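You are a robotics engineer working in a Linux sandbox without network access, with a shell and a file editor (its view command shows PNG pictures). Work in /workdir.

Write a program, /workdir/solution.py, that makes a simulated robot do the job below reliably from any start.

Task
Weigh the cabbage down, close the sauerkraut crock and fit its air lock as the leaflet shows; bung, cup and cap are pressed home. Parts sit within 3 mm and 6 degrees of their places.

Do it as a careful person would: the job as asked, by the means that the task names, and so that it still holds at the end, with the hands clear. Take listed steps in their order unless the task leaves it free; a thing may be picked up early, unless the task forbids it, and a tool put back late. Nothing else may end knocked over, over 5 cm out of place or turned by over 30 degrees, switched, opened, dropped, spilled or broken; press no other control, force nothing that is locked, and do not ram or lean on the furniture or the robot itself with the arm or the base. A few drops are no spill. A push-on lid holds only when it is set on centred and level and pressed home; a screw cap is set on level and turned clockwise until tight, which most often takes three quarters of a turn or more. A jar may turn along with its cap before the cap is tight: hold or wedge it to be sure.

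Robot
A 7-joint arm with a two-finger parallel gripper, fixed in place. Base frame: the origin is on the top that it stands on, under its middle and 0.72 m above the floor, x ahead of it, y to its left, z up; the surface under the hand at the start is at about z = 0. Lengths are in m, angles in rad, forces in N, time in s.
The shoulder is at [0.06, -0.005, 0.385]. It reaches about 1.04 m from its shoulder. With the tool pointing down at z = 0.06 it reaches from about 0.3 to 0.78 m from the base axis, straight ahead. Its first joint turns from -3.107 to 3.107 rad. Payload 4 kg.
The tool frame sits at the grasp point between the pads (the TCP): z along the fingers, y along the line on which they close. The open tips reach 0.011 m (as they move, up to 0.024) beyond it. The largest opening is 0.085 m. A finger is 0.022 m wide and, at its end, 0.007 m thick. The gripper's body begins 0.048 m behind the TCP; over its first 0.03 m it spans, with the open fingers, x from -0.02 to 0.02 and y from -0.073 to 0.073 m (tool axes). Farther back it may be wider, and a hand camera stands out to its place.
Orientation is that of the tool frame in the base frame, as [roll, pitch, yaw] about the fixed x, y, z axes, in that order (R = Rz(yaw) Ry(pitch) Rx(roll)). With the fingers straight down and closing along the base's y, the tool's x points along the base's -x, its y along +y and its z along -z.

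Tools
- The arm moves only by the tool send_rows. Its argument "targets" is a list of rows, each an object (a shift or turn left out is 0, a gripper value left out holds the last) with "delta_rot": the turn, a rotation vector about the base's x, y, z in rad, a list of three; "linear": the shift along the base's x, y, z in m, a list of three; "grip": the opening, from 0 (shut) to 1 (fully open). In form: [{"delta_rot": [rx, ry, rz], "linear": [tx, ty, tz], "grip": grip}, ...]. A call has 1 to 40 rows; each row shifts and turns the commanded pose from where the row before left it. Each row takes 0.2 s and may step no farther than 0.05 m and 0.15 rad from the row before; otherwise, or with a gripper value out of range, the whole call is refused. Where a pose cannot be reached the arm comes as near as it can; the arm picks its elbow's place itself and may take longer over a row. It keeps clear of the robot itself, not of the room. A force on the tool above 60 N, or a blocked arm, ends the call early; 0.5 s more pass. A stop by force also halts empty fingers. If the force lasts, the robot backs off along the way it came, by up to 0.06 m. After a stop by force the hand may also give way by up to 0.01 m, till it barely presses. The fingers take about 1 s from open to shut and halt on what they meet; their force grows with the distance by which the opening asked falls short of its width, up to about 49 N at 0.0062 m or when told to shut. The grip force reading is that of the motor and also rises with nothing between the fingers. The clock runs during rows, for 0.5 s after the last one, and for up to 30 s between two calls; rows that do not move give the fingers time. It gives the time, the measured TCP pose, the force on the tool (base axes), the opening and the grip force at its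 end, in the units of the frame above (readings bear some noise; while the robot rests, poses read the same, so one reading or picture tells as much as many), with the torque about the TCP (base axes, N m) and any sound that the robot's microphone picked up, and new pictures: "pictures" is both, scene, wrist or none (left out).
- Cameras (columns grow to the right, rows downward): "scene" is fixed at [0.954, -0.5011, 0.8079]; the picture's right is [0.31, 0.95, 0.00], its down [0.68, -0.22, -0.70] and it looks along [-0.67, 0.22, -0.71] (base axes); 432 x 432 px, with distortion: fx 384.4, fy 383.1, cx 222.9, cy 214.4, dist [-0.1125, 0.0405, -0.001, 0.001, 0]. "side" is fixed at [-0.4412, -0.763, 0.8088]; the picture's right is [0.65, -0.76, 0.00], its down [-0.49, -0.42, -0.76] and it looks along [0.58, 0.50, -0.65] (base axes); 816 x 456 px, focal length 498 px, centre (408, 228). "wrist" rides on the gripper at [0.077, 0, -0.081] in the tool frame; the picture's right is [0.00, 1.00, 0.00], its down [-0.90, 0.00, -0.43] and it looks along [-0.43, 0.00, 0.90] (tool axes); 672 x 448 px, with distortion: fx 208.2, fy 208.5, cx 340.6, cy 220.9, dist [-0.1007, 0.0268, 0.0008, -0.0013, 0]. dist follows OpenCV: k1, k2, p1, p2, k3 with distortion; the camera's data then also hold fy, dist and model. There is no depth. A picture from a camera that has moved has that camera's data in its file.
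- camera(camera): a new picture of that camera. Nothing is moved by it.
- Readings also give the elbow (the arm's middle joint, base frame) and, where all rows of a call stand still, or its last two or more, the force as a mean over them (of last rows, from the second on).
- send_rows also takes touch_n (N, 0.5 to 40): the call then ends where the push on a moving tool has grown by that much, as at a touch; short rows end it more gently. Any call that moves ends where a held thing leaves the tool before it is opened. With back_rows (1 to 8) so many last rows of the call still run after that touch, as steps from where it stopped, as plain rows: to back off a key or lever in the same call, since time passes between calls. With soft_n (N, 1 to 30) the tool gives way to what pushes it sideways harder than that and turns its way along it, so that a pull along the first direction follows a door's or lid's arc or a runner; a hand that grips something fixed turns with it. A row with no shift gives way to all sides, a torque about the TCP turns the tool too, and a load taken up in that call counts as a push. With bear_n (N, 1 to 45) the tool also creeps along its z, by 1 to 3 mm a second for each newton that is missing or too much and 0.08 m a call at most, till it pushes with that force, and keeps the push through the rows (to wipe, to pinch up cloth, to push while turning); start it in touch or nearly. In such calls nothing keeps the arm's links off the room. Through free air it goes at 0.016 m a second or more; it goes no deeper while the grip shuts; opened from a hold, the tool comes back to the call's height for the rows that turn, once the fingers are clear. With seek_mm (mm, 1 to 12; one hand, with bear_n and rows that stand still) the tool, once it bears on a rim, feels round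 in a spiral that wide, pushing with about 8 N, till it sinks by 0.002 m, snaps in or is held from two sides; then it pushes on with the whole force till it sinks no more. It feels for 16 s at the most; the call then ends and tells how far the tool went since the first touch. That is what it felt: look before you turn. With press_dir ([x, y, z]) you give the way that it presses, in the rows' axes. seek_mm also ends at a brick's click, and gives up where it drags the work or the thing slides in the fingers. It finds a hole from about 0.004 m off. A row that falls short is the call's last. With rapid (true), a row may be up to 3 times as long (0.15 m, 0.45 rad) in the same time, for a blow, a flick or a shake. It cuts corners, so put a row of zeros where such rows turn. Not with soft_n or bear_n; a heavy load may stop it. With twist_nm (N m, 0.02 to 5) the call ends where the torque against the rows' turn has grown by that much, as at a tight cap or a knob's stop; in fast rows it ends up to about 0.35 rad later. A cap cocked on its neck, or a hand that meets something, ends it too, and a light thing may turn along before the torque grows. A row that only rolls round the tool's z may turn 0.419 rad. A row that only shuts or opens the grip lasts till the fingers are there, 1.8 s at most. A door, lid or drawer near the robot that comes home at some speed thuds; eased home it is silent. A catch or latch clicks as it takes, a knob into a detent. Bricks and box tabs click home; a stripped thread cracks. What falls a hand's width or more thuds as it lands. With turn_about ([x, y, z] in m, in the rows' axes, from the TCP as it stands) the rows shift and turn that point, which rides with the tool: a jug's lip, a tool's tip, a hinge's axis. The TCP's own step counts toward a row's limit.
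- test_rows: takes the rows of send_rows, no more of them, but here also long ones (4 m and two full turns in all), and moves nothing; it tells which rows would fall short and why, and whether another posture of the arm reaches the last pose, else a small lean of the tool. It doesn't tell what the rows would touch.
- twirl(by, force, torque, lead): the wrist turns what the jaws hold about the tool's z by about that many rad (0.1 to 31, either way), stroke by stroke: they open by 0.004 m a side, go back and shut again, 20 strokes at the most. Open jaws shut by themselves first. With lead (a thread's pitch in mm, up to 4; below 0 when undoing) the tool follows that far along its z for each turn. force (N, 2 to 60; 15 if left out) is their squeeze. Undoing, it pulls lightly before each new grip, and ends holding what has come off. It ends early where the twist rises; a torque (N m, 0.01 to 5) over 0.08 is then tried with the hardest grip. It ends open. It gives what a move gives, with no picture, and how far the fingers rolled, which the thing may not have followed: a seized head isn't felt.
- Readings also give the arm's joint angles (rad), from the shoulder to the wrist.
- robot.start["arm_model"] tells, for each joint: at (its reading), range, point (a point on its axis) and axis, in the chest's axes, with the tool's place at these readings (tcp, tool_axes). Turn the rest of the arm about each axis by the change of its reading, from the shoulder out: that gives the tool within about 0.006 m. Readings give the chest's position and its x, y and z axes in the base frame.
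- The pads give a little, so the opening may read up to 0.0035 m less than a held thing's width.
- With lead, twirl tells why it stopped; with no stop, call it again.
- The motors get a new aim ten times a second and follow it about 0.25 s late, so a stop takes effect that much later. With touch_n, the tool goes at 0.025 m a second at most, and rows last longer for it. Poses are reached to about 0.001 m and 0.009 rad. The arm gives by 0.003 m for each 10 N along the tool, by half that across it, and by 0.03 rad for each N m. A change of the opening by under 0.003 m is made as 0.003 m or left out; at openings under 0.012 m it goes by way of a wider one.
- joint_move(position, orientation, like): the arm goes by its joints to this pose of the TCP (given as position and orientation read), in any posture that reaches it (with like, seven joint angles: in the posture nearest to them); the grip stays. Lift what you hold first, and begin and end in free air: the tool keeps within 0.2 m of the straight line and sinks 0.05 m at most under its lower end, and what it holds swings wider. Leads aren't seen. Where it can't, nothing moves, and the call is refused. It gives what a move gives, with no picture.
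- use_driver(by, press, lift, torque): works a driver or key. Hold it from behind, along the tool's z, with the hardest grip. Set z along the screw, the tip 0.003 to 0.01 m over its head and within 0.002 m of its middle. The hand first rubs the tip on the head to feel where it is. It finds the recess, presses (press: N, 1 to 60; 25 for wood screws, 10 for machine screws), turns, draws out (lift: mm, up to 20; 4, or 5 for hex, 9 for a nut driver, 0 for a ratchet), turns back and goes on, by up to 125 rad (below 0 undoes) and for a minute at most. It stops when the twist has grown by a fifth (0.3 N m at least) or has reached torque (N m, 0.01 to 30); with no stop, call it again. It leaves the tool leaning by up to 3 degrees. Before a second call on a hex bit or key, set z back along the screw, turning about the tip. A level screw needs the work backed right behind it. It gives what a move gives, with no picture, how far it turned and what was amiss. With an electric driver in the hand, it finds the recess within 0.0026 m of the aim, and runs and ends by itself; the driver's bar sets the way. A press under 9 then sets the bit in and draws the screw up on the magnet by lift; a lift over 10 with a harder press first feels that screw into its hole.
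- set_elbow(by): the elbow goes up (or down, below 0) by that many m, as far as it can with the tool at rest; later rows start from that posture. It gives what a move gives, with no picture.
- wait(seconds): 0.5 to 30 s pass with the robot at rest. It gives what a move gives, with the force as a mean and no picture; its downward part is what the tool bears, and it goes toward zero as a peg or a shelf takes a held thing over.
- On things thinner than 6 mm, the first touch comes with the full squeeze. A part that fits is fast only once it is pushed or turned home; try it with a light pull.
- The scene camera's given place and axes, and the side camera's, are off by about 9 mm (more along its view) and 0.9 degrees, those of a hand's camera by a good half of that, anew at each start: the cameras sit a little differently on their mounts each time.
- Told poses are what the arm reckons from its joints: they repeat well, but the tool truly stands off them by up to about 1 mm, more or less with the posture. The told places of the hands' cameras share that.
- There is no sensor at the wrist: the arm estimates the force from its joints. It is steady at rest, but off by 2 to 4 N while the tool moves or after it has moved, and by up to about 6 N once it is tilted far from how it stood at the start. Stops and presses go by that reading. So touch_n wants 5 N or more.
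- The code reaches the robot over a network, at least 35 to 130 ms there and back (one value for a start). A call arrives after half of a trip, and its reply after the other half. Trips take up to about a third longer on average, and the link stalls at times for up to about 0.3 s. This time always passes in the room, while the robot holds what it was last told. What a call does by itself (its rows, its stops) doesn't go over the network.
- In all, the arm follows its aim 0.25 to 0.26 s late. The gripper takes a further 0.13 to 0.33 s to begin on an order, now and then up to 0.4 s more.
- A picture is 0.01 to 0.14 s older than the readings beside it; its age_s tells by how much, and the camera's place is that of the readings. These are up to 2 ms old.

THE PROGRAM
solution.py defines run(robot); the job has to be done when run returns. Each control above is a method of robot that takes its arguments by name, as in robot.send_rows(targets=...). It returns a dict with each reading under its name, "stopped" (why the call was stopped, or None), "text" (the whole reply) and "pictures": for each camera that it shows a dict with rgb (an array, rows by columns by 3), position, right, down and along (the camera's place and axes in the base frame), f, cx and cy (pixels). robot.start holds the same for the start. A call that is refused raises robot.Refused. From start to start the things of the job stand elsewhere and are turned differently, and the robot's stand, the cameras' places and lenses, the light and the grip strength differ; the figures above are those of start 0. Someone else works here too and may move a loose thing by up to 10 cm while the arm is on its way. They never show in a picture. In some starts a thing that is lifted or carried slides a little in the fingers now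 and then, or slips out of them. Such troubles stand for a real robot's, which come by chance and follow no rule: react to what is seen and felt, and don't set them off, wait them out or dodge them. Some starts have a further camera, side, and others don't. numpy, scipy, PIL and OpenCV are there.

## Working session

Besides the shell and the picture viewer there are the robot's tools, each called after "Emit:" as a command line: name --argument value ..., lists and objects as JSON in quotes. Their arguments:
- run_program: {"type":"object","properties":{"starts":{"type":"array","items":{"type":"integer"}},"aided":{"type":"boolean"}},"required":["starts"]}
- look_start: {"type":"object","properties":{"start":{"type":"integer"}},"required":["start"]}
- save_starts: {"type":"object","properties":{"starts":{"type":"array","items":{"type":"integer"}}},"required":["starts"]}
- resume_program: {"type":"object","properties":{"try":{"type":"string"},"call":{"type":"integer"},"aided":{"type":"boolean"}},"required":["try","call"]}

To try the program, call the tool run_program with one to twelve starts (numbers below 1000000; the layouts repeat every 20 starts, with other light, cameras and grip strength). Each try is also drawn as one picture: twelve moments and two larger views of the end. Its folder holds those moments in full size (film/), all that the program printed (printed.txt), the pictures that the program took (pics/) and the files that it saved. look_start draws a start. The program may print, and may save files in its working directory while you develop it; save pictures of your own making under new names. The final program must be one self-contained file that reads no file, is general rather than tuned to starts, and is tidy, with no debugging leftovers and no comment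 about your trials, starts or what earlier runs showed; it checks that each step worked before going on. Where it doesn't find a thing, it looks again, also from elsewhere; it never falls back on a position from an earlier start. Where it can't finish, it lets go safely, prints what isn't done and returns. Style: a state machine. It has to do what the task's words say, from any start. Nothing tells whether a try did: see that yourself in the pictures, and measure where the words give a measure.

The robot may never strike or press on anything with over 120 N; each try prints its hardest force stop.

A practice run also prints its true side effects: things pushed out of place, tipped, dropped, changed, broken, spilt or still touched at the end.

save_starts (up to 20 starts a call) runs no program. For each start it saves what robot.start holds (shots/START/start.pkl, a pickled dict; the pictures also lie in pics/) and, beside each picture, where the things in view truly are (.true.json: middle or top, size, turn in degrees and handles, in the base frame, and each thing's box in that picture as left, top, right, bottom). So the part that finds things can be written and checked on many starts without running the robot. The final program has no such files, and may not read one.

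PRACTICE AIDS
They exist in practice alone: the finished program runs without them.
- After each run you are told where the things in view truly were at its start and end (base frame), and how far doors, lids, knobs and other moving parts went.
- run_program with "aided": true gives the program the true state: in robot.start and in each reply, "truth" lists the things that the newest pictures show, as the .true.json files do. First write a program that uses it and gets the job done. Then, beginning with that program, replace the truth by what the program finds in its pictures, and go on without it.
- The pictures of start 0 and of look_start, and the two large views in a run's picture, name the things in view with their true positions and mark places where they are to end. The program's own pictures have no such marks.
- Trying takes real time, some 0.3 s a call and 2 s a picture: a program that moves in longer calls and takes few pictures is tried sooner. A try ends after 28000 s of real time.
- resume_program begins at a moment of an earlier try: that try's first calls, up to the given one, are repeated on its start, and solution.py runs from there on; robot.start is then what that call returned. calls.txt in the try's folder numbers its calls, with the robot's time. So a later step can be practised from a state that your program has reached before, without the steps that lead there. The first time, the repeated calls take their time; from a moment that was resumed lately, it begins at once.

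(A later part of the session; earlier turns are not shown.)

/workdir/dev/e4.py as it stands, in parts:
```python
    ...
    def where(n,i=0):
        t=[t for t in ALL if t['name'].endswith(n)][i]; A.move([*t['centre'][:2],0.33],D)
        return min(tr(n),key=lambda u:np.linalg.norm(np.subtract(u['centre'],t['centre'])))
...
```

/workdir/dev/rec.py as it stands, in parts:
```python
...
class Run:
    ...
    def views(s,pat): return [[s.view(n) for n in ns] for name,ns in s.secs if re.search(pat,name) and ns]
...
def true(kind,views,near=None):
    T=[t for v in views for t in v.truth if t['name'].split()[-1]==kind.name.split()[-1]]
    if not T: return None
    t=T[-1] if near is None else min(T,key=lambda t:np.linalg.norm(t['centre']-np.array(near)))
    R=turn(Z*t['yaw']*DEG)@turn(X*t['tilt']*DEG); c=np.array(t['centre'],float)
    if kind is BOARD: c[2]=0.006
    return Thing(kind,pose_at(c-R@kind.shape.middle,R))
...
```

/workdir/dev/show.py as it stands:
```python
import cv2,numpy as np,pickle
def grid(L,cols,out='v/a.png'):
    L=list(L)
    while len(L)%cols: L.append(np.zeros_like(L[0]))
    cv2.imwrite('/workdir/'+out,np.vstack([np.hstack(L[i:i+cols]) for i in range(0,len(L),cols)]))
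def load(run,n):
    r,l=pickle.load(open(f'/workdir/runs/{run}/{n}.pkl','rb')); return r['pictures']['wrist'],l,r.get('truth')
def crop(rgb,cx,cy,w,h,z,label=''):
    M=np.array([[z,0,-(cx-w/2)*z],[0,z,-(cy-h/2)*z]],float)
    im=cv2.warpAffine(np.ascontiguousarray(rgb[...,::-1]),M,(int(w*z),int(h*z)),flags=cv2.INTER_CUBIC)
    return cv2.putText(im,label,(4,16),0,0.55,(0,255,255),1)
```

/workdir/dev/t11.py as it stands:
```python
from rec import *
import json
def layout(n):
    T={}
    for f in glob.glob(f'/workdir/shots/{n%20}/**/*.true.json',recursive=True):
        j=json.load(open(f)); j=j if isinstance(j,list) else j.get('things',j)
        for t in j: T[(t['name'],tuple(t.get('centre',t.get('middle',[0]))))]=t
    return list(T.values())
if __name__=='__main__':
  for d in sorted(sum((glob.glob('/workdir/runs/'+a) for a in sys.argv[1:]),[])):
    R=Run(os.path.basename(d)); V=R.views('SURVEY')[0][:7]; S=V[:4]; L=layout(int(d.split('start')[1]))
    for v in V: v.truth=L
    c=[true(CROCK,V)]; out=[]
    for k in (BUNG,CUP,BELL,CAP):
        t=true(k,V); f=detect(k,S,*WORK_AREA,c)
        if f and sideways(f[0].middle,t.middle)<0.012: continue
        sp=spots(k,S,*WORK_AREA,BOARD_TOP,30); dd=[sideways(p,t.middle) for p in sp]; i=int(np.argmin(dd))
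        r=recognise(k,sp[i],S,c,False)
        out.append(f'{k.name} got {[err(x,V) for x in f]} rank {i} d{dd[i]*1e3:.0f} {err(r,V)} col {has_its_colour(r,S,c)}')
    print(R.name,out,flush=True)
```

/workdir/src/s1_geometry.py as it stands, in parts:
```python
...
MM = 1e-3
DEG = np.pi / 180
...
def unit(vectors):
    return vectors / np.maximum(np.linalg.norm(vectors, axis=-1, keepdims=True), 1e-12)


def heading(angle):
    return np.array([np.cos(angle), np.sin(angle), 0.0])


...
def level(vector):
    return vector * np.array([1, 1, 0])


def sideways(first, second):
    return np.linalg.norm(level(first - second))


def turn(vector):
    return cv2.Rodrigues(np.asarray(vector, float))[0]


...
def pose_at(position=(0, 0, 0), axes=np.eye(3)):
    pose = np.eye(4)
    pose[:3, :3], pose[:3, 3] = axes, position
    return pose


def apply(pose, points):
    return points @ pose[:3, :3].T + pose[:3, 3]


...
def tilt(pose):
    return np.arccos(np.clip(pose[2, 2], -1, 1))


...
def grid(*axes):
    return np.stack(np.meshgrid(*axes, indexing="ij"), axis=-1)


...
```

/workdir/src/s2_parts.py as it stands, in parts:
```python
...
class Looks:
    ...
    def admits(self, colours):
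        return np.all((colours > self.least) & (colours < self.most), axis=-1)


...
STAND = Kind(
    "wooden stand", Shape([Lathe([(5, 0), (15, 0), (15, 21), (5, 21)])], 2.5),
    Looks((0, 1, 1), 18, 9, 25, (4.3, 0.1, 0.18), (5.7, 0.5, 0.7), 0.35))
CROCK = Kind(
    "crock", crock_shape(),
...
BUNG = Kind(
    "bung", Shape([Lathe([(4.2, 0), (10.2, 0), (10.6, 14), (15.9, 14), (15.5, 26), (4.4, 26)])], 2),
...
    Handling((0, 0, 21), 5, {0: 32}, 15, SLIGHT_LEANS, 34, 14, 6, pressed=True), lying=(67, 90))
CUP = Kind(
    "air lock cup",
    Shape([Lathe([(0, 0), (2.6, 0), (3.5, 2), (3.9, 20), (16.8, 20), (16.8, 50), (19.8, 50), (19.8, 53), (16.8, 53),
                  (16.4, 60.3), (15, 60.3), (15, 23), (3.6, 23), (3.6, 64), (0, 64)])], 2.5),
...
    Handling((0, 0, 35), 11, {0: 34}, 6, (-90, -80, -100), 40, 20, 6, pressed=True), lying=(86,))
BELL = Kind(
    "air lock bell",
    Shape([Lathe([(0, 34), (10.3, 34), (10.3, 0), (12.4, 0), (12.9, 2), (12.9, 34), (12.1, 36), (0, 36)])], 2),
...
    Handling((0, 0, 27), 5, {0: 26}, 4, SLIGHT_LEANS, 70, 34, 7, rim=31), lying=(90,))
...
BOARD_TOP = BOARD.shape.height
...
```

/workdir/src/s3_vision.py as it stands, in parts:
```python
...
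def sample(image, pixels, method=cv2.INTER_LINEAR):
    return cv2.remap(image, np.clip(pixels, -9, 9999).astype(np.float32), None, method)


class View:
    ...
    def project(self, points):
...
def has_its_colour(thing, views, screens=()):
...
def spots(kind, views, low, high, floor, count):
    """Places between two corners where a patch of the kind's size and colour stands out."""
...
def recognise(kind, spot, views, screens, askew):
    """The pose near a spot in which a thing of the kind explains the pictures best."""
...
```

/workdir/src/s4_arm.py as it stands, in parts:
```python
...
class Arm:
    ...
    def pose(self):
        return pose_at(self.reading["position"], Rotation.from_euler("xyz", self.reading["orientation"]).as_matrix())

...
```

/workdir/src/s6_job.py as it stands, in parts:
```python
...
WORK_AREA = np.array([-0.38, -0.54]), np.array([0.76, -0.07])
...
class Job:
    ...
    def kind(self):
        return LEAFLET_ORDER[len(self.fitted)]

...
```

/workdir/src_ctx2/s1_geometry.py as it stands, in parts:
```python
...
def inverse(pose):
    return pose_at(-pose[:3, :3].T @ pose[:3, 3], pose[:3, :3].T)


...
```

View /workdir/runs/017_start119/film.png

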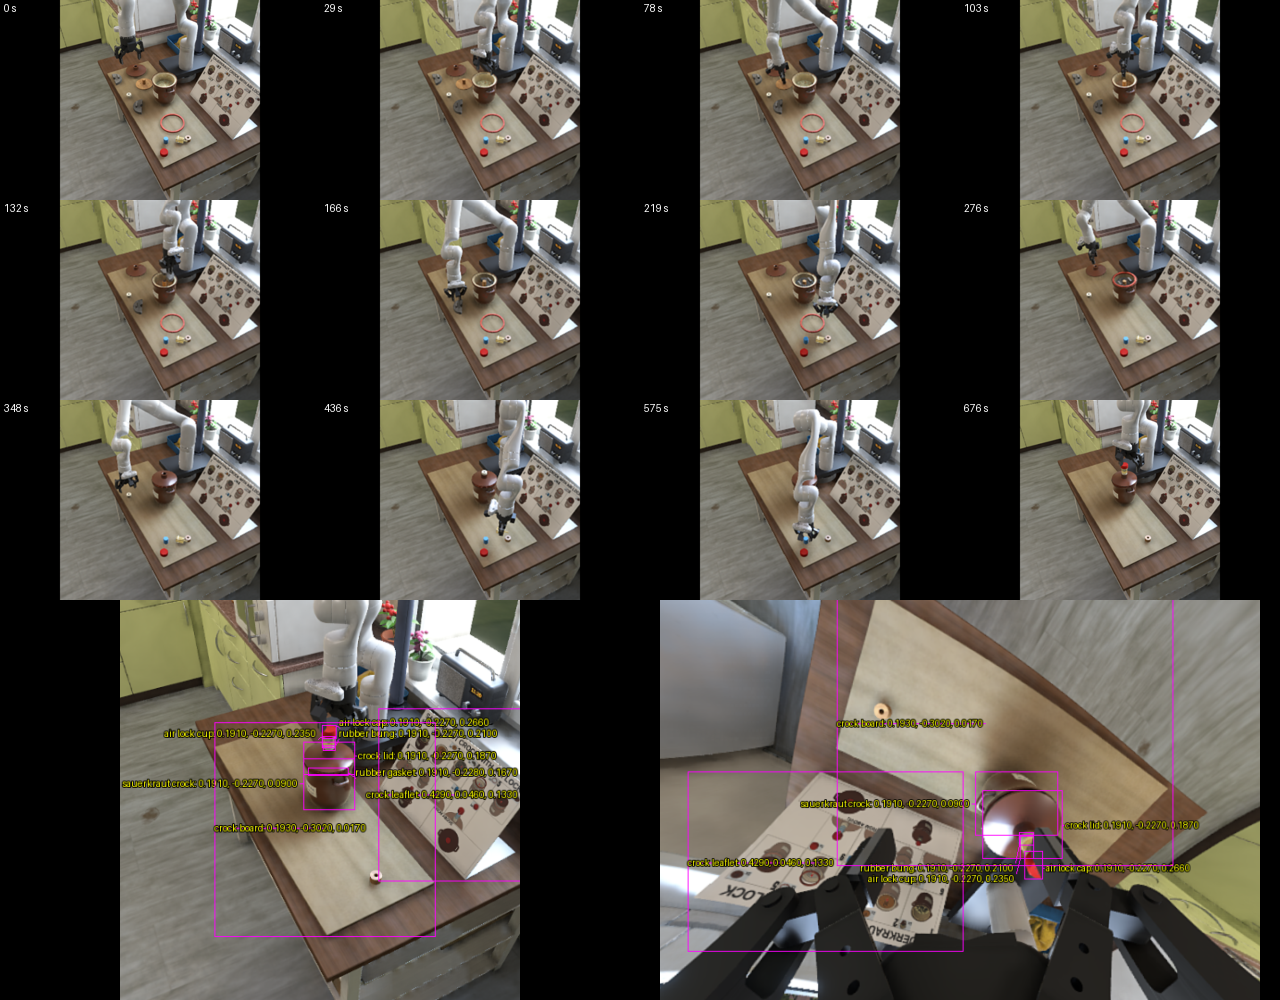

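```bash
cd /workdir && for d in runs/016_* runs/017_*; do echo $d $(grep -c '^== LOCATE air lock cup' $d/log.txt) $(grep -c '^== SURVEY' $d/log.txt) $(sed -n 1,32p $d/log.txt | grep ' survey' | awk '{print $2}' | tr '\n' ' ') $(sed -n 1,32p $d/log.txt | grep 'survey cup' | grep -o 's0.*'); done; cat src/s2_parts.py; ls dev; head -40 dev/t14.py
```

```text
runs/016_start104 1 1 crock board disc weight weight gasket lid bung cup bell cap stand s0.56 e157
runs/016_start108 1 1 crock board disc weight weight gasket lid bung cup bell cap stand s0.61 e226
runs/016_start109 1 1 crock board disc weight weight gasket lid bung cup bell cap stand s0.70 e349
runs/016_start110 6 2 crock board disc weight weight gasket lid bung cap
runs/016_start111 4 1 crock board disc weight weight gasket lid bung bell cap stand
runs/016_start112 1 1 crock board disc weight weight gasket lid bung cup bell cap stand s0.34 e15
runs/016_start113 1 1 crock board disc weight weight gasket lid bung cup bell cap stand s0.61 e245
runs/016_start114 1 1 crock board disc weight weight gasket lid bung cup bell cap stand s0.61 e250
runs/017_start115 1 1 crock board disc weight weight gasket lid bung cup bell cap stand s0.65 e269
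runs/017_start116 1 1 crock board disc weight weight gasket lid bung cup bell cap stand s0.67 e336
runs/017_start117 1 1 crock board disc weight weight gasket lid bung cup bell cap stand s0.63 e259
runs/017_start118 1 1 crock board disc weight weight gasket lid bung cup bell cap stand s0.51 e141
runs/017_start119 2 1 crock board disc weight weight gasket lid bung cup bell cap stand s0.58 e188
runs/017_start220 1 1 crock board disc weight weight gasket lid bung cup bell cap stand s0.56 e159
runs/017_start221 1 1 crock board disc weight weight gasket lid bung cup bell cap s0.54 e208
runs/017_start222 1 1 crock board disc weight weight gasket lid bung cup bell cap stand s0.49 e98
runs/017_start223 4 2 crock board disc weight weight gasket lid bung bell cap
runs/017_start224 1 1 crock board disc weight weight gasket lid bung cup bell cap stand s0.57 e148
runs/017_start225 1 1 crock board disc weight weight gasket lid bung cup bell cap stand s0.54 e145
runs/017_start226 1 1 crock board disc weight weight gasket lid bung cup bell cap stand s0.43 e92
# --------------------------------------------------------------------------
# The things of the job. Own frames: origin under the axis, z up; sizes in mm.
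# --------------------------------------------------------------------------

@dataclass(frozen=True)
class Looks:
    """How a thing stands out. Colours are logarithms: (brightness, red/green, green/blue)."""
    contrast: tuple     # the direction in which its colour differs from its surroundings
    level: float        # the height at which it is compared
    inner: float        # a radius that lies on the thing
    outer: float        # a radius that lies beside it
    least: tuple        # bounds of its colour
    most: tuple
    support: float      # the share of its edges that must be seen

    def admits(self, colours):
        return np.all((colours > self.least) & (colours < self.most), axis=-1)


@dataclass(frozen=True)
class Handling:
    """How a part is held and where it goes."""
    pinch: tuple        # the point that is taken between the pads
    depth: float        # how far the finger tips reach past that point
    widths: dict        # the part's width there, by the side that the camera is on, degrees
    squeeze: float      # how far the opening asked falls short of that width
    leans: tuple        # angles of the fingers to the part's axis that allow fitting it, degrees
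    seat: float         # its foot's height over the foot of the crock, or of the lid if it goes on that
    entry: float        # how far it slides down into its seat
    slack: float        # how far above its seat it may be let go
    rim: float = 0      # the height on the seated part at which the finger tips meet a rim
    release: float = 14  # how much wider than the part the fingers may open in its seat
    pressed: bool = False


@dataclass(frozen=True, eq=False)
class Kind:
    name: str
    shape: Shape
    looks: Looks = None
    handling: Handling = None
    round: bool = True
    lying: tuple = ()   # its tilts when it lies on its side, degrees


def crock_shape():
    body = Lathe([(0, 0), (64, 0), (72, 50), (73.5, 110), (75.5, 155), (71.8, 155),
                  (71.8, 149.3), (60.3, 150), (60.3, 98), (0, 98)])
    outer = np.array([(72, 24.7), (81.8, 22.7), (89.1, 17.9), (92, 9.5)])
    inner = np.array([(72, 16.4), (79.7, 14.7), (82.6, 12.8), (83.7, 9.5)])
    handle = np.vstack([outer * (1, -1), outer[::-1], inner, inner[::-1] * (1, -1)])
    return Shape([body, Prism(handle, 116.3, 117.7), Prism(-handle, 116.3, 117.7)], 6)


def pads_shape():
    layers = [sorted((side * inner, side * outer)) for side in (-1, 1)
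              for inner, outer in ((42.5, 44.3), (44.3, 49.3))]
    return Shape([box(-11, 11, *layer, -26.5, 7.3) for layer in layers], 2)


SLIGHT_LEANS = (0, -8, 8, -16, 16)

PADS = Kind("open finger pads", pads_shape(), round=False)
BOARD = Kind("board", Shape([box(-430, 430, -165, 165, 0, 12)], 20), round=False)
STAND = Kind(
    "wooden stand", Shape([Lathe([(5, 0), (15, 0), (15, 21), (5, 21)])], 2.5),
    Looks((0, 1, 1), 18, 9, 25, (4.3, 0.1, 0.18), (5.7, 0.5, 0.7), 0.35))
CROCK = Kind(
    "crock", crock_shape(),
    Looks((1, 0, 1), 152, 64, 80, (4.7, -0.15, -0.12), (5.7, 0.25, 0.5), 0.3), round=False)
DISC = Kind(
    "pressing disc", Shape([Lathe([(0, 0), (57.5, 0), (57.5, 8), (11, 8), (11, 46), (0, 46)])], 4),
    Looks((1, 1, 1), 8, 48, 67, (4.3, 0.02, 0.08), (5.6, 0.5, 0.65), 0.4),
    Handling((0, 0, 34), 13, {0: 22}, 9, SLIGHT_LEANS, 98, 57, 9))
WEIGHT = Kind(
    "half weight",
    Shape([Prism(arc(55.9, 1.5, 36) + arc(13.9, 1.5, 10)[::-1], 0, 19.8), box(-19.4, 19.4, 28.5, 39.5, 20, 37.4)], 4),
    Looks((-0.3, -1, -1), 20, 15, 48, (3.3, -0.2, -0.2), (5.4, 0.2, 0.28), 0.4),
    Handling((0, 34, 33), 10.5, {0: 12, 90: 39, 180: 12, 270: 39}, 12, SLIGHT_LEANS, 106, 49, 9, release=7),
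    round=False)
GASKET = Kind(
    "gasket", Shape([Lathe([(61, 0), (69.4, 0), (69.4, 10), (61, 10)])], 6),
    Looks((0, 1, 0), 7, 65, 80, (4.0, 0.2, -0.1), (5.6, 1.1, 0.4), 0.4),
    Handling((0, 65.2, 6.5), 4.8, {0: 8, 180: 8}, 8, (0,), 150, 5, 5, rim=5))
LID = Kind(
    "lid",
    Shape([Lathe([(54, 0), (58, 0), (58, 9), (74, 9), (74, 14), (19.4, 20), (19.4, 48),
                  (11.8, 48), (11.8, 9), (54, 9)])], 4),
    Looks((-0.5, 1, 0), 14, 63, 85, (3.7, 0.15, -0.05), (5.2, 0.7, 0.45), 0.35),
    Handling((0, 0, 39), 13, {0: 39}, 9, SLIGHT_LEANS, 151, 9, 3))
BUNG = Kind(
    "bung", Shape([Lathe([(4.2, 0), (10.2, 0), (10.6, 14), (15.9, 14), (15.5, 26), (4.4, 26)])], 2),
    Looks((1, -0.5, -1), 20, 9, 26, (4.6, -0.15, -0.15), (5.7, 0.18, 0.26), 0.45),
    Handling((0, 0, 21), 5, {0: 32}, 15, SLIGHT_LEANS, 34, 14, 6, pressed=True), lying=(67, 90))
CUP = Kind(
    "air lock cup",
    Shape([Lathe([(0, 0), (2.6, 0), (3.5, 2), (3.9, 20), (16.8, 20), (16.8, 50), (19.8, 50), (19.8, 53), (16.8, 53),
                  (16.4, 60.3), (15, 60.3), (15, 23), (3.6, 23), (3.6, 64), (0, 64)])], 2.5),
    Looks((1, 0, 0.5), 20, 9, 38, (4.5, -0.15, -0.1), (5.7, 0.22, 0.55), 0.38),
    Handling((0, 0, 35), 11, {0: 34}, 6, (-90, -80, -100), 40, 20, 6, pressed=True), lying=(86,))
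BELL = Kind(
    "air lock bell",
    Shape([Lathe([(0, 34), (10.3, 34), (10.3, 0), (12.4, 0), (12.9, 2), (12.9, 34), (12.1, 36), (0, 36)])], 2),
    Looks((0, -0.5, -0.5), 22, 5, 28, (3.8, -1.2, -0.7), (5.7, -0.14, 0.08), 0.45),
    Handling((0, 0, 27), 5, {0: 26}, 4, SLIGHT_LEANS, 70, 34, 7, rim=31), lying=(90,))
CAP = Kind(
    "air lock cap",
    Shape([Lathe([(0, 18), (17.7, 18), (17.7, 0), (20.3, 0), (20.3, 17.8), (19.3, 20), (0, 20)])], 2.5),
    Looks((0, 0.4, 0), 14, 8, 32, (3.6, 0.6, -0.3), (5.5, 2.0, 0.3), 0.45),
    Handling((0, 0, 13), 8, {0: 41}, 5, SLIGHT_LEANS, 93, 13, 5, pressed=True), lying=(90,))

LEAFLET_ORDER = (DISC, WEIGHT, WEIGHT, GASKET, LID, BUNG, CUP, BELL, CAP)
AIR_LOCK = (BUNG, CUP, BELL, CAP)
LOOK_ALIKES = (BUNG, CUP, STAND)
BOARD_TOP = BOARD.shape.height


@dataclass(eq=False)
class Thing:
    kind: Kind
    pose: np.ndarray
    support: float = 0.0    # the share of its expected edges that the pictures show
    evidence: float = 0.0   # edge length seen less edge length missed, in pixels

    @property
    def middle(self):
        return apply(self.pose, self.kind.shape.middle)

    def hides(self, points, eye):
        back = inverse(self.pose)
        return self.kind.shape.hides(apply(back, points), apply(back, eye))


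# --------------------------------------------------------------------------
# The hand's own shape (tool frame)
# --------------------------------------------------------------------------

FULL_GAP = 0.085


def tip_reach(gap):
    """How far the finger tips reach past the TCP; they swing on links as they close."""
    return np.sqrt(0.05715 ** 2 - (gap / 2 - 0.006) ** 2) - 0.0334


def finger_blocks(gap):
    """The corners of convex blocks that enclose the fingers, their links and the palm."""
    tip, half = tip_reach(gap), gap / 2
    profiles = [
        (0.011, [(half, tip), (half + 0.0075, tip), (half + 0.013, tip - 0.013),
                 (half + 0.013, tip - 0.04), (half, tip - 0.04)]),
        (0.02, [(half, tip - 0.038), (half + 0.013, tip - 0.038), (half + 0.033, tip - 0.045),
                (0.064 + 0.12 * gap, -0.062), (0.005, -0.062)]),
        (0.0375, [(0, -0.06), (0.04, -0.06), (0.04, -0.07), (0, -0.07)])]
    return [np.array([(x, side * y, z) for x in (-width, width) for y, z in profile])
            for width, profile in profiles for side in (-1, 1)]


a.txt
b.txt
ba.py
c1.py
core.py
e1.py
e2.py
e3.py
e4.py
ed.py
elb.py
elb2.py
hist.py
lib.py
m1.py
m2.py
m3.py
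meas.py
mont.py
over.py
probe.py
rec.py
sec.py
short.py
show.py
t0.py
t1.py
t10.py
t11.py
t12.py
t13.py
t14.py
t2.py
t3.py
t4.py
t5.py
t6.py
t7.py
t8.py
t9.py
truth.py
wrap.py
from t11 import *
for d in sorted(sum((glob.glob('/workdir/runs/'+a) for a in sys.argv[1:]),[])):
    R=Run(os.path.basename(d)); L=layout(int(d.split('start')[1])); out=[]
    for k in (BUNG,CUP):
        for W in R.views('LOCATE '+k.name):
            for v in W: v.truth=L
            t=true(k,W); c=[true(CROCK,W)]
            if sideways(W[0].tool[:3,3],t.middle)<0.07:
                out.append(k.name[-4:]+' '+err(identify(k,level(t.middle)+BOARD_TOP*Z+0.004*X,W[:2],c),W)); break
    print(R.name,out,flush=True)
```

View /workdir/runs/017_start223/pics/002_wrist.png

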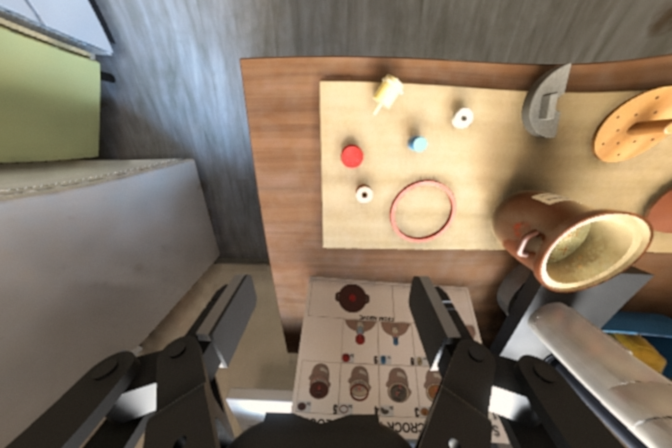

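```bash
cd /workdir/dev && cat t11.py t13.py core.py; ls ../runs | cut -d_ -f1 | uniq -c; ls ../runs/*/rec.pkl | wc -l
```

```text
from rec import *
import json
def layout(n):
    T={}
    for f in glob.glob(f'/workdir/shots/{n%20}/**/*.true.json',recursive=True):
        j=json.load(open(f)); j=j if isinstance(j,list) else j.get('things',j)
        for t in j: T[(t['name'],tuple(t.get('centre',t.get('middle',[0]))))]=t
    return list(T.values())
if __name__=='__main__':
  for d in sorted(sum((glob.glob('/workdir/runs/'+a) for a in sys.argv[1:]),[])):
    R=Run(os.path.basename(d)); V=R.views('SURVEY')[0][:7]; S=V[:4]; L=layout(int(d.split('start')[1]))
    for v in V: v.truth=L
    c=[true(CROCK,V)]; out=[]
    for k in (BUNG,CUP,BELL,CAP):
        t=true(k,V); f=detect(k,S,*WORK_AREA,c)
        if f and sideways(f[0].middle,t.middle)<0.012: continue
        sp=spots(k,S,*WORK_AREA,BOARD_TOP,30); dd=[sideways(p,t.middle) for p in sp]; i=int(np.argmin(dd))
        r=recognise(k,sp[i],S,c,False)
        out.append(f'{k.name} got {[err(x,V) for x in f]} rank {i} d{dd[i]*1e3:.0f} {err(r,V)} col {has_its_colour(r,S,c)}')
    print(R.name,out,flush=True)
from t11 import *
import collections
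C=collections.defaultdict(list)
for d in sorted(glob.glob('/workdir/runs/00[7-9]*')+glob.glob('/workdir/runs/01[0126-9]*')):
    R=Run(os.path.basename(d)); V=R.views('SURVEY')[0][:7]; S=V[:4]; L=layout(int(d.split('start')[1]))
    for v in V: v.truth=L
    c=[true(CROCK,V)]
    for k in (CROCK,DISC,WEIGHT,GASKET,LID,BUNG,CUP,BELL,CAP):
        t=true(k,V)
        W=[w for w in R.views('LOCATE '+k.name)[:1] if sideways(w[0].tool[:3,3],t.middle)<0.07]
        for tag,views in (('far',S),('near',W[0] if W else [])):
            looks=k.looks; centre=t.middle+(looks.level*MM-k.shape.middle[2])*Z*(tilt(t.pose)<0.2)
            ring=centre+np.array([heading(a) for a in np.arange(0,360,15)*DEG])*looks.inner*MM; cols=[]
            for v in views:
                p=ring[v.shows(ring,[] if k is CROCK else c)]
                if len(p)>4: cols.append((unit(v.eye-t.middle)[2],np.median(sample(v.colour,v.project(p)[None])[0],axis=0)))
            if cols: C[k.name,tag].append(max(cols,key=lambda x:x[0])[1])
for (n,tag),v in C.items():
    v=np.array(v); k=KINDS[n.split()[-1]]
    print(f'{n:14s}{tag:5s}',len(v),'min',v.min(0),'max',v.max(0),'mean',v.mean(0),'sd',v.std(0),'| bounds',k.looks.least,k.looks.most)
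import glob,os,sys,time,pickle
for _f in sorted(glob.glob('/workdir/src/s[1-9]*.py')): exec(compile(open(_f).read(),_f,'exec'))
import show
np.set_printoptions(suppress=True,linewidth=200,precision=2)
def draw(v,things,size=400,screens=(),span=None,label=''):
    E=[v.expected_edges(t,screens) for t in things]; uv=v.project(apply(things[0].pose,things[0].kind.shape.points)) if things[0].kind is not PADS else E[0][1]
    c=(uv.max(0)+uv.min(0))/2; w=span or min(672,(uv.max(0)-uv.min(0)).max()*1.3); z=size/w
    im=cv2.resize(show.crop(v.picture['rgb'],*c,w,w,z,label),(size,size))
    for P,uv,n,l in E:
        if len(P):
            for q,e in zip((uv-c+w/2)*z,v.nearest_edges(uv,n,2)): cv2.circle(im,tuple(np.round(q*8).astype(int).tolist()),8,(0,255,0) if abs(e)<1 else (255,0,255),-1,cv2.LINE_AA,3)
    return im
      1 002
      1 003
      6 004
      1 005
      1 006
      6 007
      4 008
      3 009
      4 010
      8 011
      8 012
      1 013
      1 014
      1 015
      8 016
     12 017
54
```

```bash
cd /workdir/dev && cat > t15.py <<'E'
from t11 import *
D=[]
for d in sorted(glob.glob('/workdir/runs/00[7-9]*')+glob.glob('/workdir/runs/01[0126-9]*')):
    R=Run(os.path.basename(d)); L=layout(int(d.split('start')[1]))
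    for V in R.views('SURVEY')[:1]:
        for v in V: v.truth=L
        S=V[:4]; c=[true(CROCK,V)]; out=[]
        for k in (CUP,STAND,BUNG,BELL):
            t=true(k,V)
            if t is None: continue
            sp=spots(k,S,*WORK_AREA,BOARD_TOP,30); dd=[sideways(p,t.middle) for p in sp]; i=int(np.argmin(dd)) if dd else -1
            out.append(f'{k.name[-4:]} rank {i if dd and dd[i]<0.025 else None}/{len(sp)}')
        print(R.name,out,flush=True)
E
timeout 550 python3 t15.py
```

```text
007_start0 [' cup rank 0/30', 'bung rank 0/30', 'bell rank 0/1']
007_start1 [' cup rank 0/30', 'bung rank 0/30', 'bell rank 0/6']
007_start2 [' cup rank 0/30', 'bung rank 0/30', 'bell rank 0/4']
007_start4 [' cup rank 0/30', 'bung rank 0/30', 'bell rank 0/6']
007_start7 [' cup rank 0/30', 'bung rank 0/30', 'bell rank 0/1']
007_start9 [' cup rank 0/30', 'bung rank 0/30', 'bell rank 0/5']
008_start1 [' cup rank 0/30', 'bung rank 0/30', 'bell rank 0/5']
008_start11 [' cup rank 1/30', 'bung rank 0/30', 'bell rank 0/6']
008_start17 [' cup rank 1/30', 'bung rank 0/30', 'bell rank 0/7']
008_start19 [' cup rank 0/30', 'bung rank 0/30', 'bell rank 0/7']
009_start10 [' cup rank 0/30', 'bung rank 0/30', 'bell rank 0/5']
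009_start2 [' cup rank 0/30', 'bung rank 0/30', 'bell rank 0/4']
009_start5 [' cup rank 0/30', 'bung rank 0/30', 'bell rank 0/7']
010_start12 [' cup rank 0/30', 'bung rank 0/30', 'bell rank 0/2']
010_start13 [' cup rank 0/30', 'bung rank 0/30', 'bell rank 0/7']
010_start2 [' cup rank 0/30', 'bung rank 0/30', 'bell rank 0/4']
010_start8 [' cup rank 0/30', 'bung rank 1/30', 'bell rank 0/5']
011_start14 [' cup rank 0/30', 'bung rank 0/30', 'bell rank 0/5']
011_start15 [' cup rank 0/30', 'bung rank 0/30', 'bell rank 0/6']
011_start16 [' cup rank 0/30', 'bung rank 0/30', 'bell rank 0/6']
011_start18 [' cup rank 0/30', 'bung rank 1/30', 'bell rank 0/8']
011_start22 [' cup rank 0/30', 'bung rank 0/30', 'bell rank 0/1']
011_start23 [' cup rank 0/30', 'bung rank 0/30', 'bell rank 0/4']
011_start42 [' cup rank 0/30', 'bung rank 0/30', 'bell rank 0/6']
011_start6 [' cup rank 1/30', 'bung rank 0/30', 'bell rank 0/5']
012_start100 [' cup rank 0/30', 'bung rank 0/30', 'bell rank 0/9']
012_start101 [' cup rank 0/30', 'bung rank 0/30', 'bell rank 0/6']
012_start102 [' cup rank 0/30', 'bung rank 0/30', 'bell rank 0/7']
012_start103 [' cup rank 0/30', 'bung rank 0/30', 'bell rank 0/5']
012_start104 [' cup rank 0/30', 'bung rank 0/30', 'bell rank 0/1']
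012_start105 [' cup rank 0/30', 'bung rank 0/30', 'bell rank 0/6']
012_start106 [' cup rank 0/30', 'bung rank 0/30', 'bell rank 0/3']
012_start107 [' cup rank 0/30', 'bung rank 0/30', 'bell rank 0/2']
016_start104 [' cup rank 0/30', 'bung rank 0/30', 'bell rank 0/1']
016_start108 [' cup rank 0/30', 'bung rank 1/30', 'bell rank 0/1']
016_start109 [' cup rank 0/30', 'bung rank 0/30', 'bell rank 0/5']
016_start110 [' cup rank 7/30', 'bung rank 0/30', 'bell rank 0/6']
016_start111 [' cup rank 1/30', 'bung rank 0/30', 'bell rank 0/6']
016_start112 [' cup rank 0/30', 'bung rank 0/30', 'bell rank 0/6']
016_start113 [' cup rank 0/30', 'bung rank 0/30', 'bell rank 0/6']
016_start114 [' cup rank 0/30', 'bung rank 0/30', 'bell rank 0/6']
017_start115 [' cup rank 0/30', 'bung rank 0/30', 'bell rank 0/7']
017_start116 [' cup rank 0/30', 'bung rank 0/30', 'bell rank 0/2']
017_start117 [' cup rank 1/30', 'bung rank 0/30', 'bell rank 0/1']
017_start118 [' cup rank 0/30', 'bung rank 0/30', 'bell rank 0/7']
017_start119 [' cup rank 0/30', 'bung rank 0/30', 'bell rank 0/6']
017_start220 [' cup rank 0/30', 'bung rank 0/30', 'bell rank 0/6']
017_start221 [' cup rank 0/30', 'bung rank 0/30', 'bell rank 0/6']
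017_start222 [' cup rank 0/30', 'bung rank 0/30', 'bell rank 0/7']
017_start223 [' cup rank 10/30', 'bung rank 0/30', 'bell rank 0/1']
017_start224 [' cup rank 0/30', 'bung rank 0/30', 'bell rank 0/6']
017_start225 [' cup rank 0/30', 'bung rank 0/30', 'bell rank 0/5']
017_start226 [' cup rank 1/30', 'bung rank 0/30', 'bell rank 0/7']
```

```bash
cd /workdir/dev && cat > t16.py <<'E'
from t11 import *
ims=[]
for nm in ('016_start110','017_start223','016_start111'):
    R=Run(nm); L=layout(int(nm.split('start')[1])); V=R.views('SURVEY')[0]
    for v in V: v.truth=L
    S=V[:4]; t=true(CUP,V); cell=1*MM
    xs=np.arange(-0.42,0.8,cell); ys=np.arange(-0.58,-0.03,cell); P=grid(xs,ys,[0.03])[:,:,0]
    W=np.array([sample(v.open,v.project(P),cv2.INTER_NEAREST)*unit(v.eye-P)[...,2] for v in S]); I=np.array([sample(np.asarray(v.picture['rgb']),v.project(P)) for v in S])
    im=np.take_along_axis(I,W.argmax(0)[None,...,None],0)[0].transpose(1,0,2).copy()
    for i,p in enumerate(spots(CUP,S,*WORK_AREA,BOARD_TOP,12)):
        q=(int((p[0]-xs[0])/cell),int((p[1]-ys[0])/cell)); cv2.circle(im,q,12,(255,0,255),1); cv2.putText(im,str(i),(q[0]+12,q[1]),0,0.6,(0,0,255),2)
    ims.append(im)
from PIL import Image
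Image.fromarray(np.vstack(ims)).save('/workdir/dev/cupspots.png')
E
python3 t16.py
```

```text
(no output)
```

View /workdir/dev/cupspots.png

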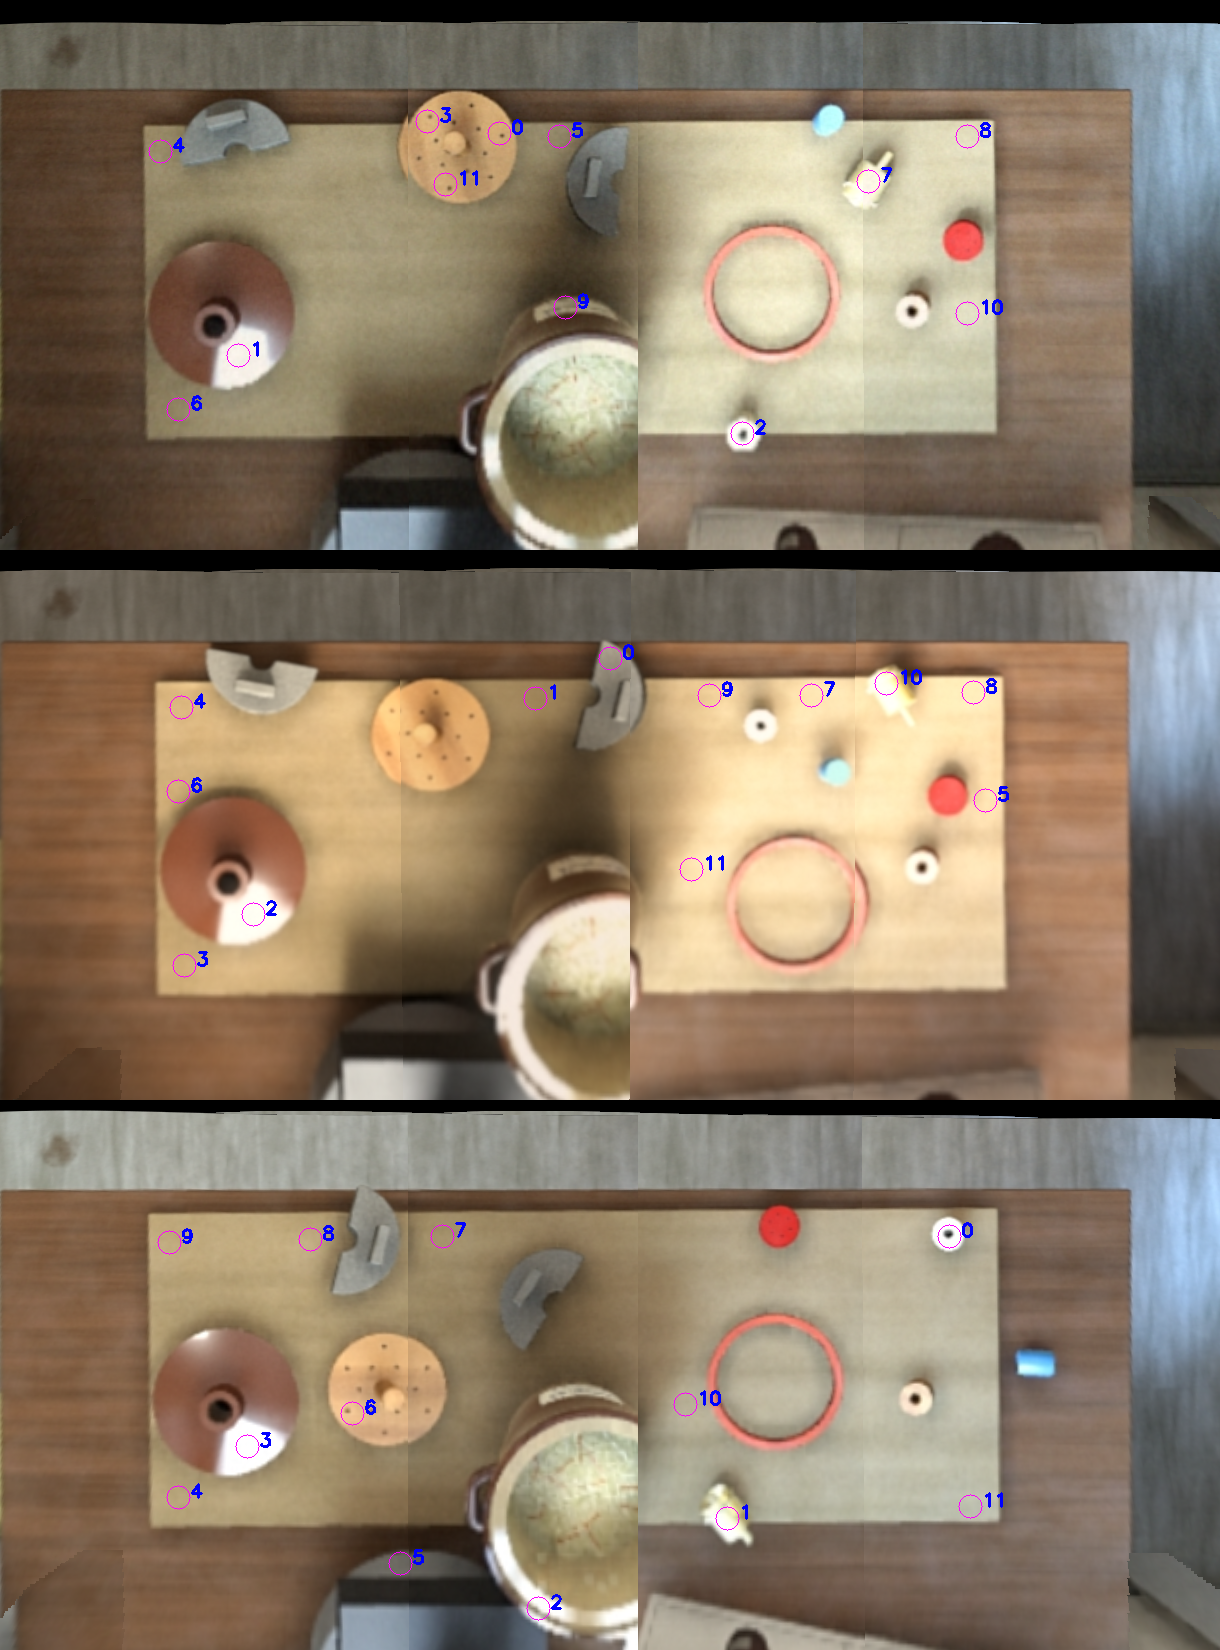

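```bash
cd /workdir/dev && cat > t17.py <<'E'
from t11 import *
import collections
def variants(kind, views, low, high, floor):
    looks, cell = kind.looks, 3 * MM
    rim = round(looks.outer * MM / cell) + 1
    xs, ys = (np.arange(low[i] - rim * cell, high[i] + rim * cell, cell) for i in (0, 1))
    places = grid(xs, ys, [floor + looks.level * MM])[:, :, 0]
    inside = places[rim:-rim, rim:-rim]
    def ring(image, radius):
        steps = [rim + np.round(heading(angle)[:2] * radius * MM / cell).astype(int) for angle in np.arange(0, 360, 22.5) * DEG]
        return np.array([image[i:i + inside.shape[0], j:j + inside.shape[1]] for i, j in steps])
    T=collections.defaultdict(float); weights=0.05; busy=0
    for view in views:
        pixels = view.project(places)
        colour = cv2.GaussianBlur(sample(view.colour, pixels), (0, 0), 0.8)
        shown = sample(view.open, pixels, cv2.INTER_NEAREST)
        shown = ring(shown, looks.inner) * ring(shown, looks.outer) * unit(view.eye - inside)[..., 2] ** 4
        ok=ring(looks.admits(colour), looks.inner)
        for nm,c in (('c.5',(1,0,.5)),('c0',(1,0,0)),('c.25',(1,0,.25))):
            shade = colour @ np.float32(c); d=ring(shade, looks.inner) - ring(shade, looks.outer)
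            for s in (0.25,0.1): T[nm,s]=T[nm,s]+shown*np.where(ok,np.tanh(d/s),0)
        weights = weights + shown
    out={}
    for k,t in T.items():
        c=t/weights
        for nm,sc in (('ms',c.mean(0)-0.5*c.std(0)),('ms1',c.mean(0)-c.std(0)),('q25',np.quantile(c,0.25,axis=0))):
            score=cv2.GaussianBlur(sc,(0,0),1); peaks = (score == ndimage.maximum_filter(score, 13)) & (score > 0.03)
            out[k+(nm,)]=inside[peaks][np.argsort(-score[peaks])[:30]]
    return out
RK=collections.defaultdict(list)
for d in sorted(glob.glob('/workdir/runs/00[7-9]*')+glob.glob('/workdir/runs/01[0126-9]*')):
    R=Run(os.path.basename(d)); L=layout(int(d.split('start')[1])); ns=R.secs[0][1][:4]; S=[R.view(n) for n in ns]
    for v in S: v.truth=L
    t=true(CUP,S)
    for k,sp in variants(CUP,S,*WORK_AREA,BOARD_TOP).items():
        dd=[sideways(p,t.middle) for p in sp]; i=int(np.argmin(dd)); RK[k].append(i if dd[i]<0.02 else 30)
for k,v in RK.items(): print(k,round(np.mean(v),2),sorted(v)[-8:])
E
timeout 550 python3 t17.py
```

```text
('c.5', 0.25, 'ms') 0.43 [1, 1, 1, 1, 1, 1, 7, 10]
('c.5', 0.25, 'ms1') 0.58 [1, 1, 1, 1, 2, 2, 4, 19]
('c.5', 0.25, 'q25') 1.32 [1, 1, 2, 2, 3, 7, 21, 30]
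('c.5', 0.1, 'ms') 0.6 [1, 2, 2, 2, 2, 3, 4, 9]
('c.5', 0.1, 'ms1') 0.42 [0, 1, 1, 1, 2, 2, 4, 11]
('c.5', 0.1, 'q25') 0.87 [2, 2, 2, 3, 3, 4, 4, 15]
('c0', 0.25, 'ms') 1.04 [1, 1, 1, 1, 1, 1, 6, 30]
('c0', 0.25, 'ms1') 1.08 [1, 1, 2, 2, 2, 3, 3, 30]
('c0', 0.25, 'q25') 0.7 [1, 1, 2, 2, 2, 3, 3, 5]
('c0', 0.1, 'ms') 1.0 [1, 1, 1, 2, 2, 4, 7, 30]
('c0', 0.1, 'ms1') 0.94 [1, 1, 1, 2, 2, 2, 6, 30]
('c0', 0.1, 'q25') 0.98 [3, 4, 4, 4, 4, 4, 4, 6]
('c.25', 0.25, 'ms') 0.43 [1, 1, 1, 1, 1, 1, 3, 4]
('c.25', 0.25, 'ms1') 0.36 [1, 1, 1, 1, 2, 2, 3, 4]
('c.25', 0.25, 'q25') 1.17 [1, 1, 2, 2, 3, 5, 5, 30]
('c.25', 0.1, 'ms') 0.92 [1, 1, 1, 1, 2, 2, 5, 30]
('c.25', 0.1, 'ms1') 0.81 [1, 1, 1, 1, 1, 2, 4, 30]
('c.25', 0.1, 'q25') 0.74 [2, 2, 2, 3, 3, 3, 3, 4]
```

```bash
cd /workdir/dev && cat > t18.py <<'E'
from t11 import *
def vec(l): return np.array(re.search(r'\[(.*?)\]',l)[1].split(),float)*1e-3
for d in sorted(sum((glob.glob('/workdir/runs/'+a) for a in sys.argv[1:]),[])):
    R=Run(os.path.basename(d)); L=layout(int(d.split('start')[1])); ns=R.secs[0][1][:4]; S=[R.view(n) for n in ns]
    for v in S: v.truth=L
    lines=open(d+'/log.txt').read().split('\n')
    b=[l for l in lines if l.startswith(' survey board')][0]; s=[l for l in lines if l.startswith(' survey stand')]
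    B=pose_at(level(vec(b)),turn(Z*float(re.search(r' y(-?[\d.]+)',b)[1])*DEG))
    rel=apply(inverse(B),vec(s[0]))*1e3 if s else None
    c=[true(CROCK,S)]; out=[]
    for nm,p in (('@stand',apply(B,np.array([0.347,0.043,BOARD_TOP]))),('@bung',level(true(BUNG,S).middle)+BOARD_TOP*Z)):
        for k in (BUNG,STAND):
            r=recognise(k,p,S,c,False); out.append(f'{nm} {k.name[-4:]} s{r.support:.2f} e{r.evidence:.0f} z{r.pose[2,3]*1e3:.0f} T{tilt(r.pose)/DEG:.0f} c{has_its_colour(r,S,c):d} |')
    print(R.name,rel if rel is None else rel.round(),*out,flush=True)
E
(timeout 550 python3 t18.py '012*' '016*' > a.txt &  timeout 550 python3 t18.py '017*' '010*' > b.txt; wait); cat a.txt b.txt
```

```text
012_start100 [346.  28.  23.] @stand bung s0.74 e180 z7 T2 c1 | @stand tand s0.80 e207 z12 T0 c1 | @bung bung s0.75 e211 z11 T4 c1 | @bung tand s0.60 e136 z17 T0 c0 |
012_start101 [345.  29.  23.] @stand bung s0.72 e160 z7 T7 c0 | @stand tand s0.66 e147 z12 T0 c1 | @bung bung s0.82 e211 z12 T4 c1 | @bung tand s0.68 e158 z18 T0 c0 |
012_start102 [346.  29.  23.] @stand bung s0.75 e181 z7 T1 c1 | @stand tand s0.84 e223 z12 T0 c1 | @bung bung s0.80 e235 z12 T2 c1 | @bung tand s0.65 e167 z17 T0 c0 |
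012_start103 [346.  28.  22.] @stand bung s0.73 e174 z6 T3 c1 | @stand tand s0.81 e213 z11 T0 c1 | @bung bung s0.74 e194 z12 T1 c1 | @bung tand s0.55 e113 z17 T0 c0 |
012_start104 [345.  28.  22.] @stand bung s0.74 e173 z7 T12 c1 | @stand tand s0.78 e202 z12 T0 c1 | @bung bung s0.79 e243 z12 T2 c1 | @bung tand s0.63 e168 z18 T0 c0 |
012_start105 [346.  28.  22.] @stand bung s0.73 e170 z6 T3 c1 | @stand tand s0.79 e198 z11 T0 c1 | @bung bung s0.72 e190 z11 T4 c1 | @bung tand s0.60 e131 z17 T0 c0 |
012_start106 [346.  29.  21.] @stand bung s0.77 e190 z5 T3 c1 | @stand tand s0.85 e223 z10 T0 c1 | @bung bung s0.85 e252 z12 T3 c1 | @bung tand s0.72 e202 z17 T0 c0 |
012_start107 [346.  28.  22.] @stand bung s0.74 e171 z7 T1 c1 | @stand tand s0.82 e208 z12 T0 c1 | @bung bung s0.60 e117 z9 T67 c1 | @bung tand s0.30 e-2 z9 T0 c0 |
016_start104 [345.  28.  22.] @stand bung s0.74 e181 z6 T3 c0 | @stand tand s0.78 e203 z12 T0 c1 | @bung bung s0.81 e254 z12 T2 c1 | @bung tand s0.64 e176 z18 T0 c0 |
016_start108 [346.  28.  22.] @stand bung s0.75 e179 z7 T1 c0 | @stand tand s0.85 e218 z12 T0 c1 | @bung bung s0.77 e213 z12 T2 c1 | @bung tand s0.67 e170 z17 T0 c0 |
016_start109 [346.  28.  22.] @stand bung s0.75 e179 z7 T2 c1 | @stand tand s0.84 e223 z12 T0 c1 | @bung bung s0.80 e215 z12 T3 c1 | @bung tand s0.68 e167 z17 T0 c0 |
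016_start110 None @stand bung s0.74 e170 z6 T7 c1 | @stand tand s0.79 e201 z11 T0 c1 | @bung bung s0.69 e142 z11 T5 c1 | @bung tand s0.64 e127 z16 T0 c0 |
016_start111 [346.  28.  22.] @stand bung s0.76 e179 z6 T3 c1 | @stand tand s0.82 e208 z11 T0 c1 | @bung bung s0.73 e217 z11 T4 c1 | @bung tand s0.57 e133 z17 T0 c0 |
016_start112 [346.  28.  22.] @stand bung s0.75 e177 z6 T3 c1 | @stand tand s0.83 e218 z11 T0 c1 | @bung bung s0.82 e223 z12 T3 c1 | @bung tand s0.70 e177 z18 T0 c0 |
016_start113 [346.  29.  22.] @stand bung s0.73 e166 z6 T5 c1 | @stand tand s0.79 e195 z12 T0 c1 | @bung bung s0.74 e179 z11 T3 c1 | @bung tand s0.64 e142 z17 T0 c0 |
016_start114 [346.  28.  23.] @stand bung s0.74 e172 z7 T4 c0 | @stand tand s0.79 e200 z12 T0 c1 | @bung bung s0.74 e208 z12 T3 c1 | @bung tand s0.61 e152 z18 T0 c0 |
010_start12 [346.  28.  22.] @stand bung s0.75 e178 z7 T4 c1 | @stand tand s0.80 e208 z12 T0 c1 | @bung bung s0.78 e207 z11 T4 c1 | @bung tand s0.61 e138 z16 T0 c0 |
010_start13 [346.  29.  22.] @stand bung s0.73 e166 z6 T3 c0 | @stand tand s0.81 e201 z11 T0 c1 | @bung bung s0.74 e170 z12 T6 c1 | @bung tand s0.67 e150 z17 T0 c0 |
010_start2 [346.  29.  21.] @stand bung s0.74 e175 z6 T2 c1 | @stand tand s0.80 e204 z11 T0 c1 | @bung bung s0.76 e212 z11 T3 c1 | @bung tand s0.66 e171 z16 T0 c0 |
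010_start8 [346.  28.  22.] @stand bung s0.73 e175 z6 T1 c0 | @stand tand s0.80 e204 z11 T0 c1 | @bung bung s0.73 e196 z12 T4 c1 | @bung tand s0.53 e108 z16 T0 c0 |
017_start115 [346.  28.  22.] @stand bung s0.68 e147 z6 T5 c1 | @stand tand s0.72 e170 z11 T0 c1 | @bung bung s0.72 e169 z11 T6 c1 | @bung tand s0.57 e112 z16 T0 c0 |
017_start116 [346.  29.  22.] @stand bung s0.75 e182 z7 T2 c1 | @stand tand s0.80 e211 z12 T0 c1 | @bung bung s0.81 e247 z13 T1 c1 | @bung tand s0.66 e177 z18 T0 c0 |
017_start117 [345.  28.  22.] @stand bung s0.73 e165 z7 T4 c0 | @stand tand s0.76 e191 z12 T0 c1 | @bung bung s0.61 e187 z25 T178 c1 | @bung tand s0.38 e35 z14 T0 c0 |
017_start118 [346.  28.  23.] @stand bung s0.73 e173 z7 T3 c0 | @stand tand s0.81 e208 z12 T0 c1 | @bung bung s0.70 e146 z12 T7 c1 | @bung tand s0.60 e111 z17 T0 c0 |
017_start119 [346.  29.  21.] @stand bung s0.76 e189 z6 T1 c1 | @stand tand s0.81 e209 z11 T0 c1 | @bung bung s0.83 e241 z11 T1 c1 | @bung tand s0.71 e191 z16 T0 c0 |
017_start220 [346.  28.  22.] @stand bung s0.74 e178 z7 T3 c1 | @stand tand s0.80 e205 z12 T0 c1 | @bung bung s0.79 e224 z11 T5 c1 | @bung tand s0.60 e135 z17 T0 c0 |
017_start221 None @stand bung s0.73 e171 z6 T4 c1 | @stand tand s0.74 e179 z11 T0 c0 | @bung bung s0.87 e234 z12 T4 c1 | @bung tand s0.70 e169 z18 T0 c0 |
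017_start222 [346.  28.  22.] @stand bung s0.73 e175 z6 T2 c1 | @stand tand s0.80 e208 z12 T0 c1 | @bung bung s0.72 e194 z11 T3 c1 | @bung tand s0.57 e126 z17 T0 c0 |
017_start223 None @stand bung s0.69 e154 z7 T6 c1 | @stand tand s0.73 e177 z13 T0 c0 | @bung bung s0.72 e187 z13 T3 c1 | @bung tand s0.51 e92 z16 T0 c0 |
017_start224 [345.  29.  23.] @stand bung s0.73 e168 z7 T4 c0 | @stand tand s0.77 e192 z12 T0 c1 | @bung bung s0.83 e250 z12 T3 c1 | @bung tand s0.63 e160 z18 T0 c0 |
017_start225 [346.  28.  22.] @stand bung s0.72 e165 z6 T5 c0 | @stand tand s0.78 e196 z11 T0 c1 | @bung bung s0.69 e178 z11 T5 c1 | @bung tand s0.59 e126 z17 T0 c0 |
017_start226 [346.  28.  22.] @stand bung s0.76 e179 z6 T3 c0 | @stand tand s0.82 e211 z11 T0 c1 | @bung bung s0.80 e230 z12 T1 c1 | @bung tand s0.70 e182 z17 T0 c0 |
```

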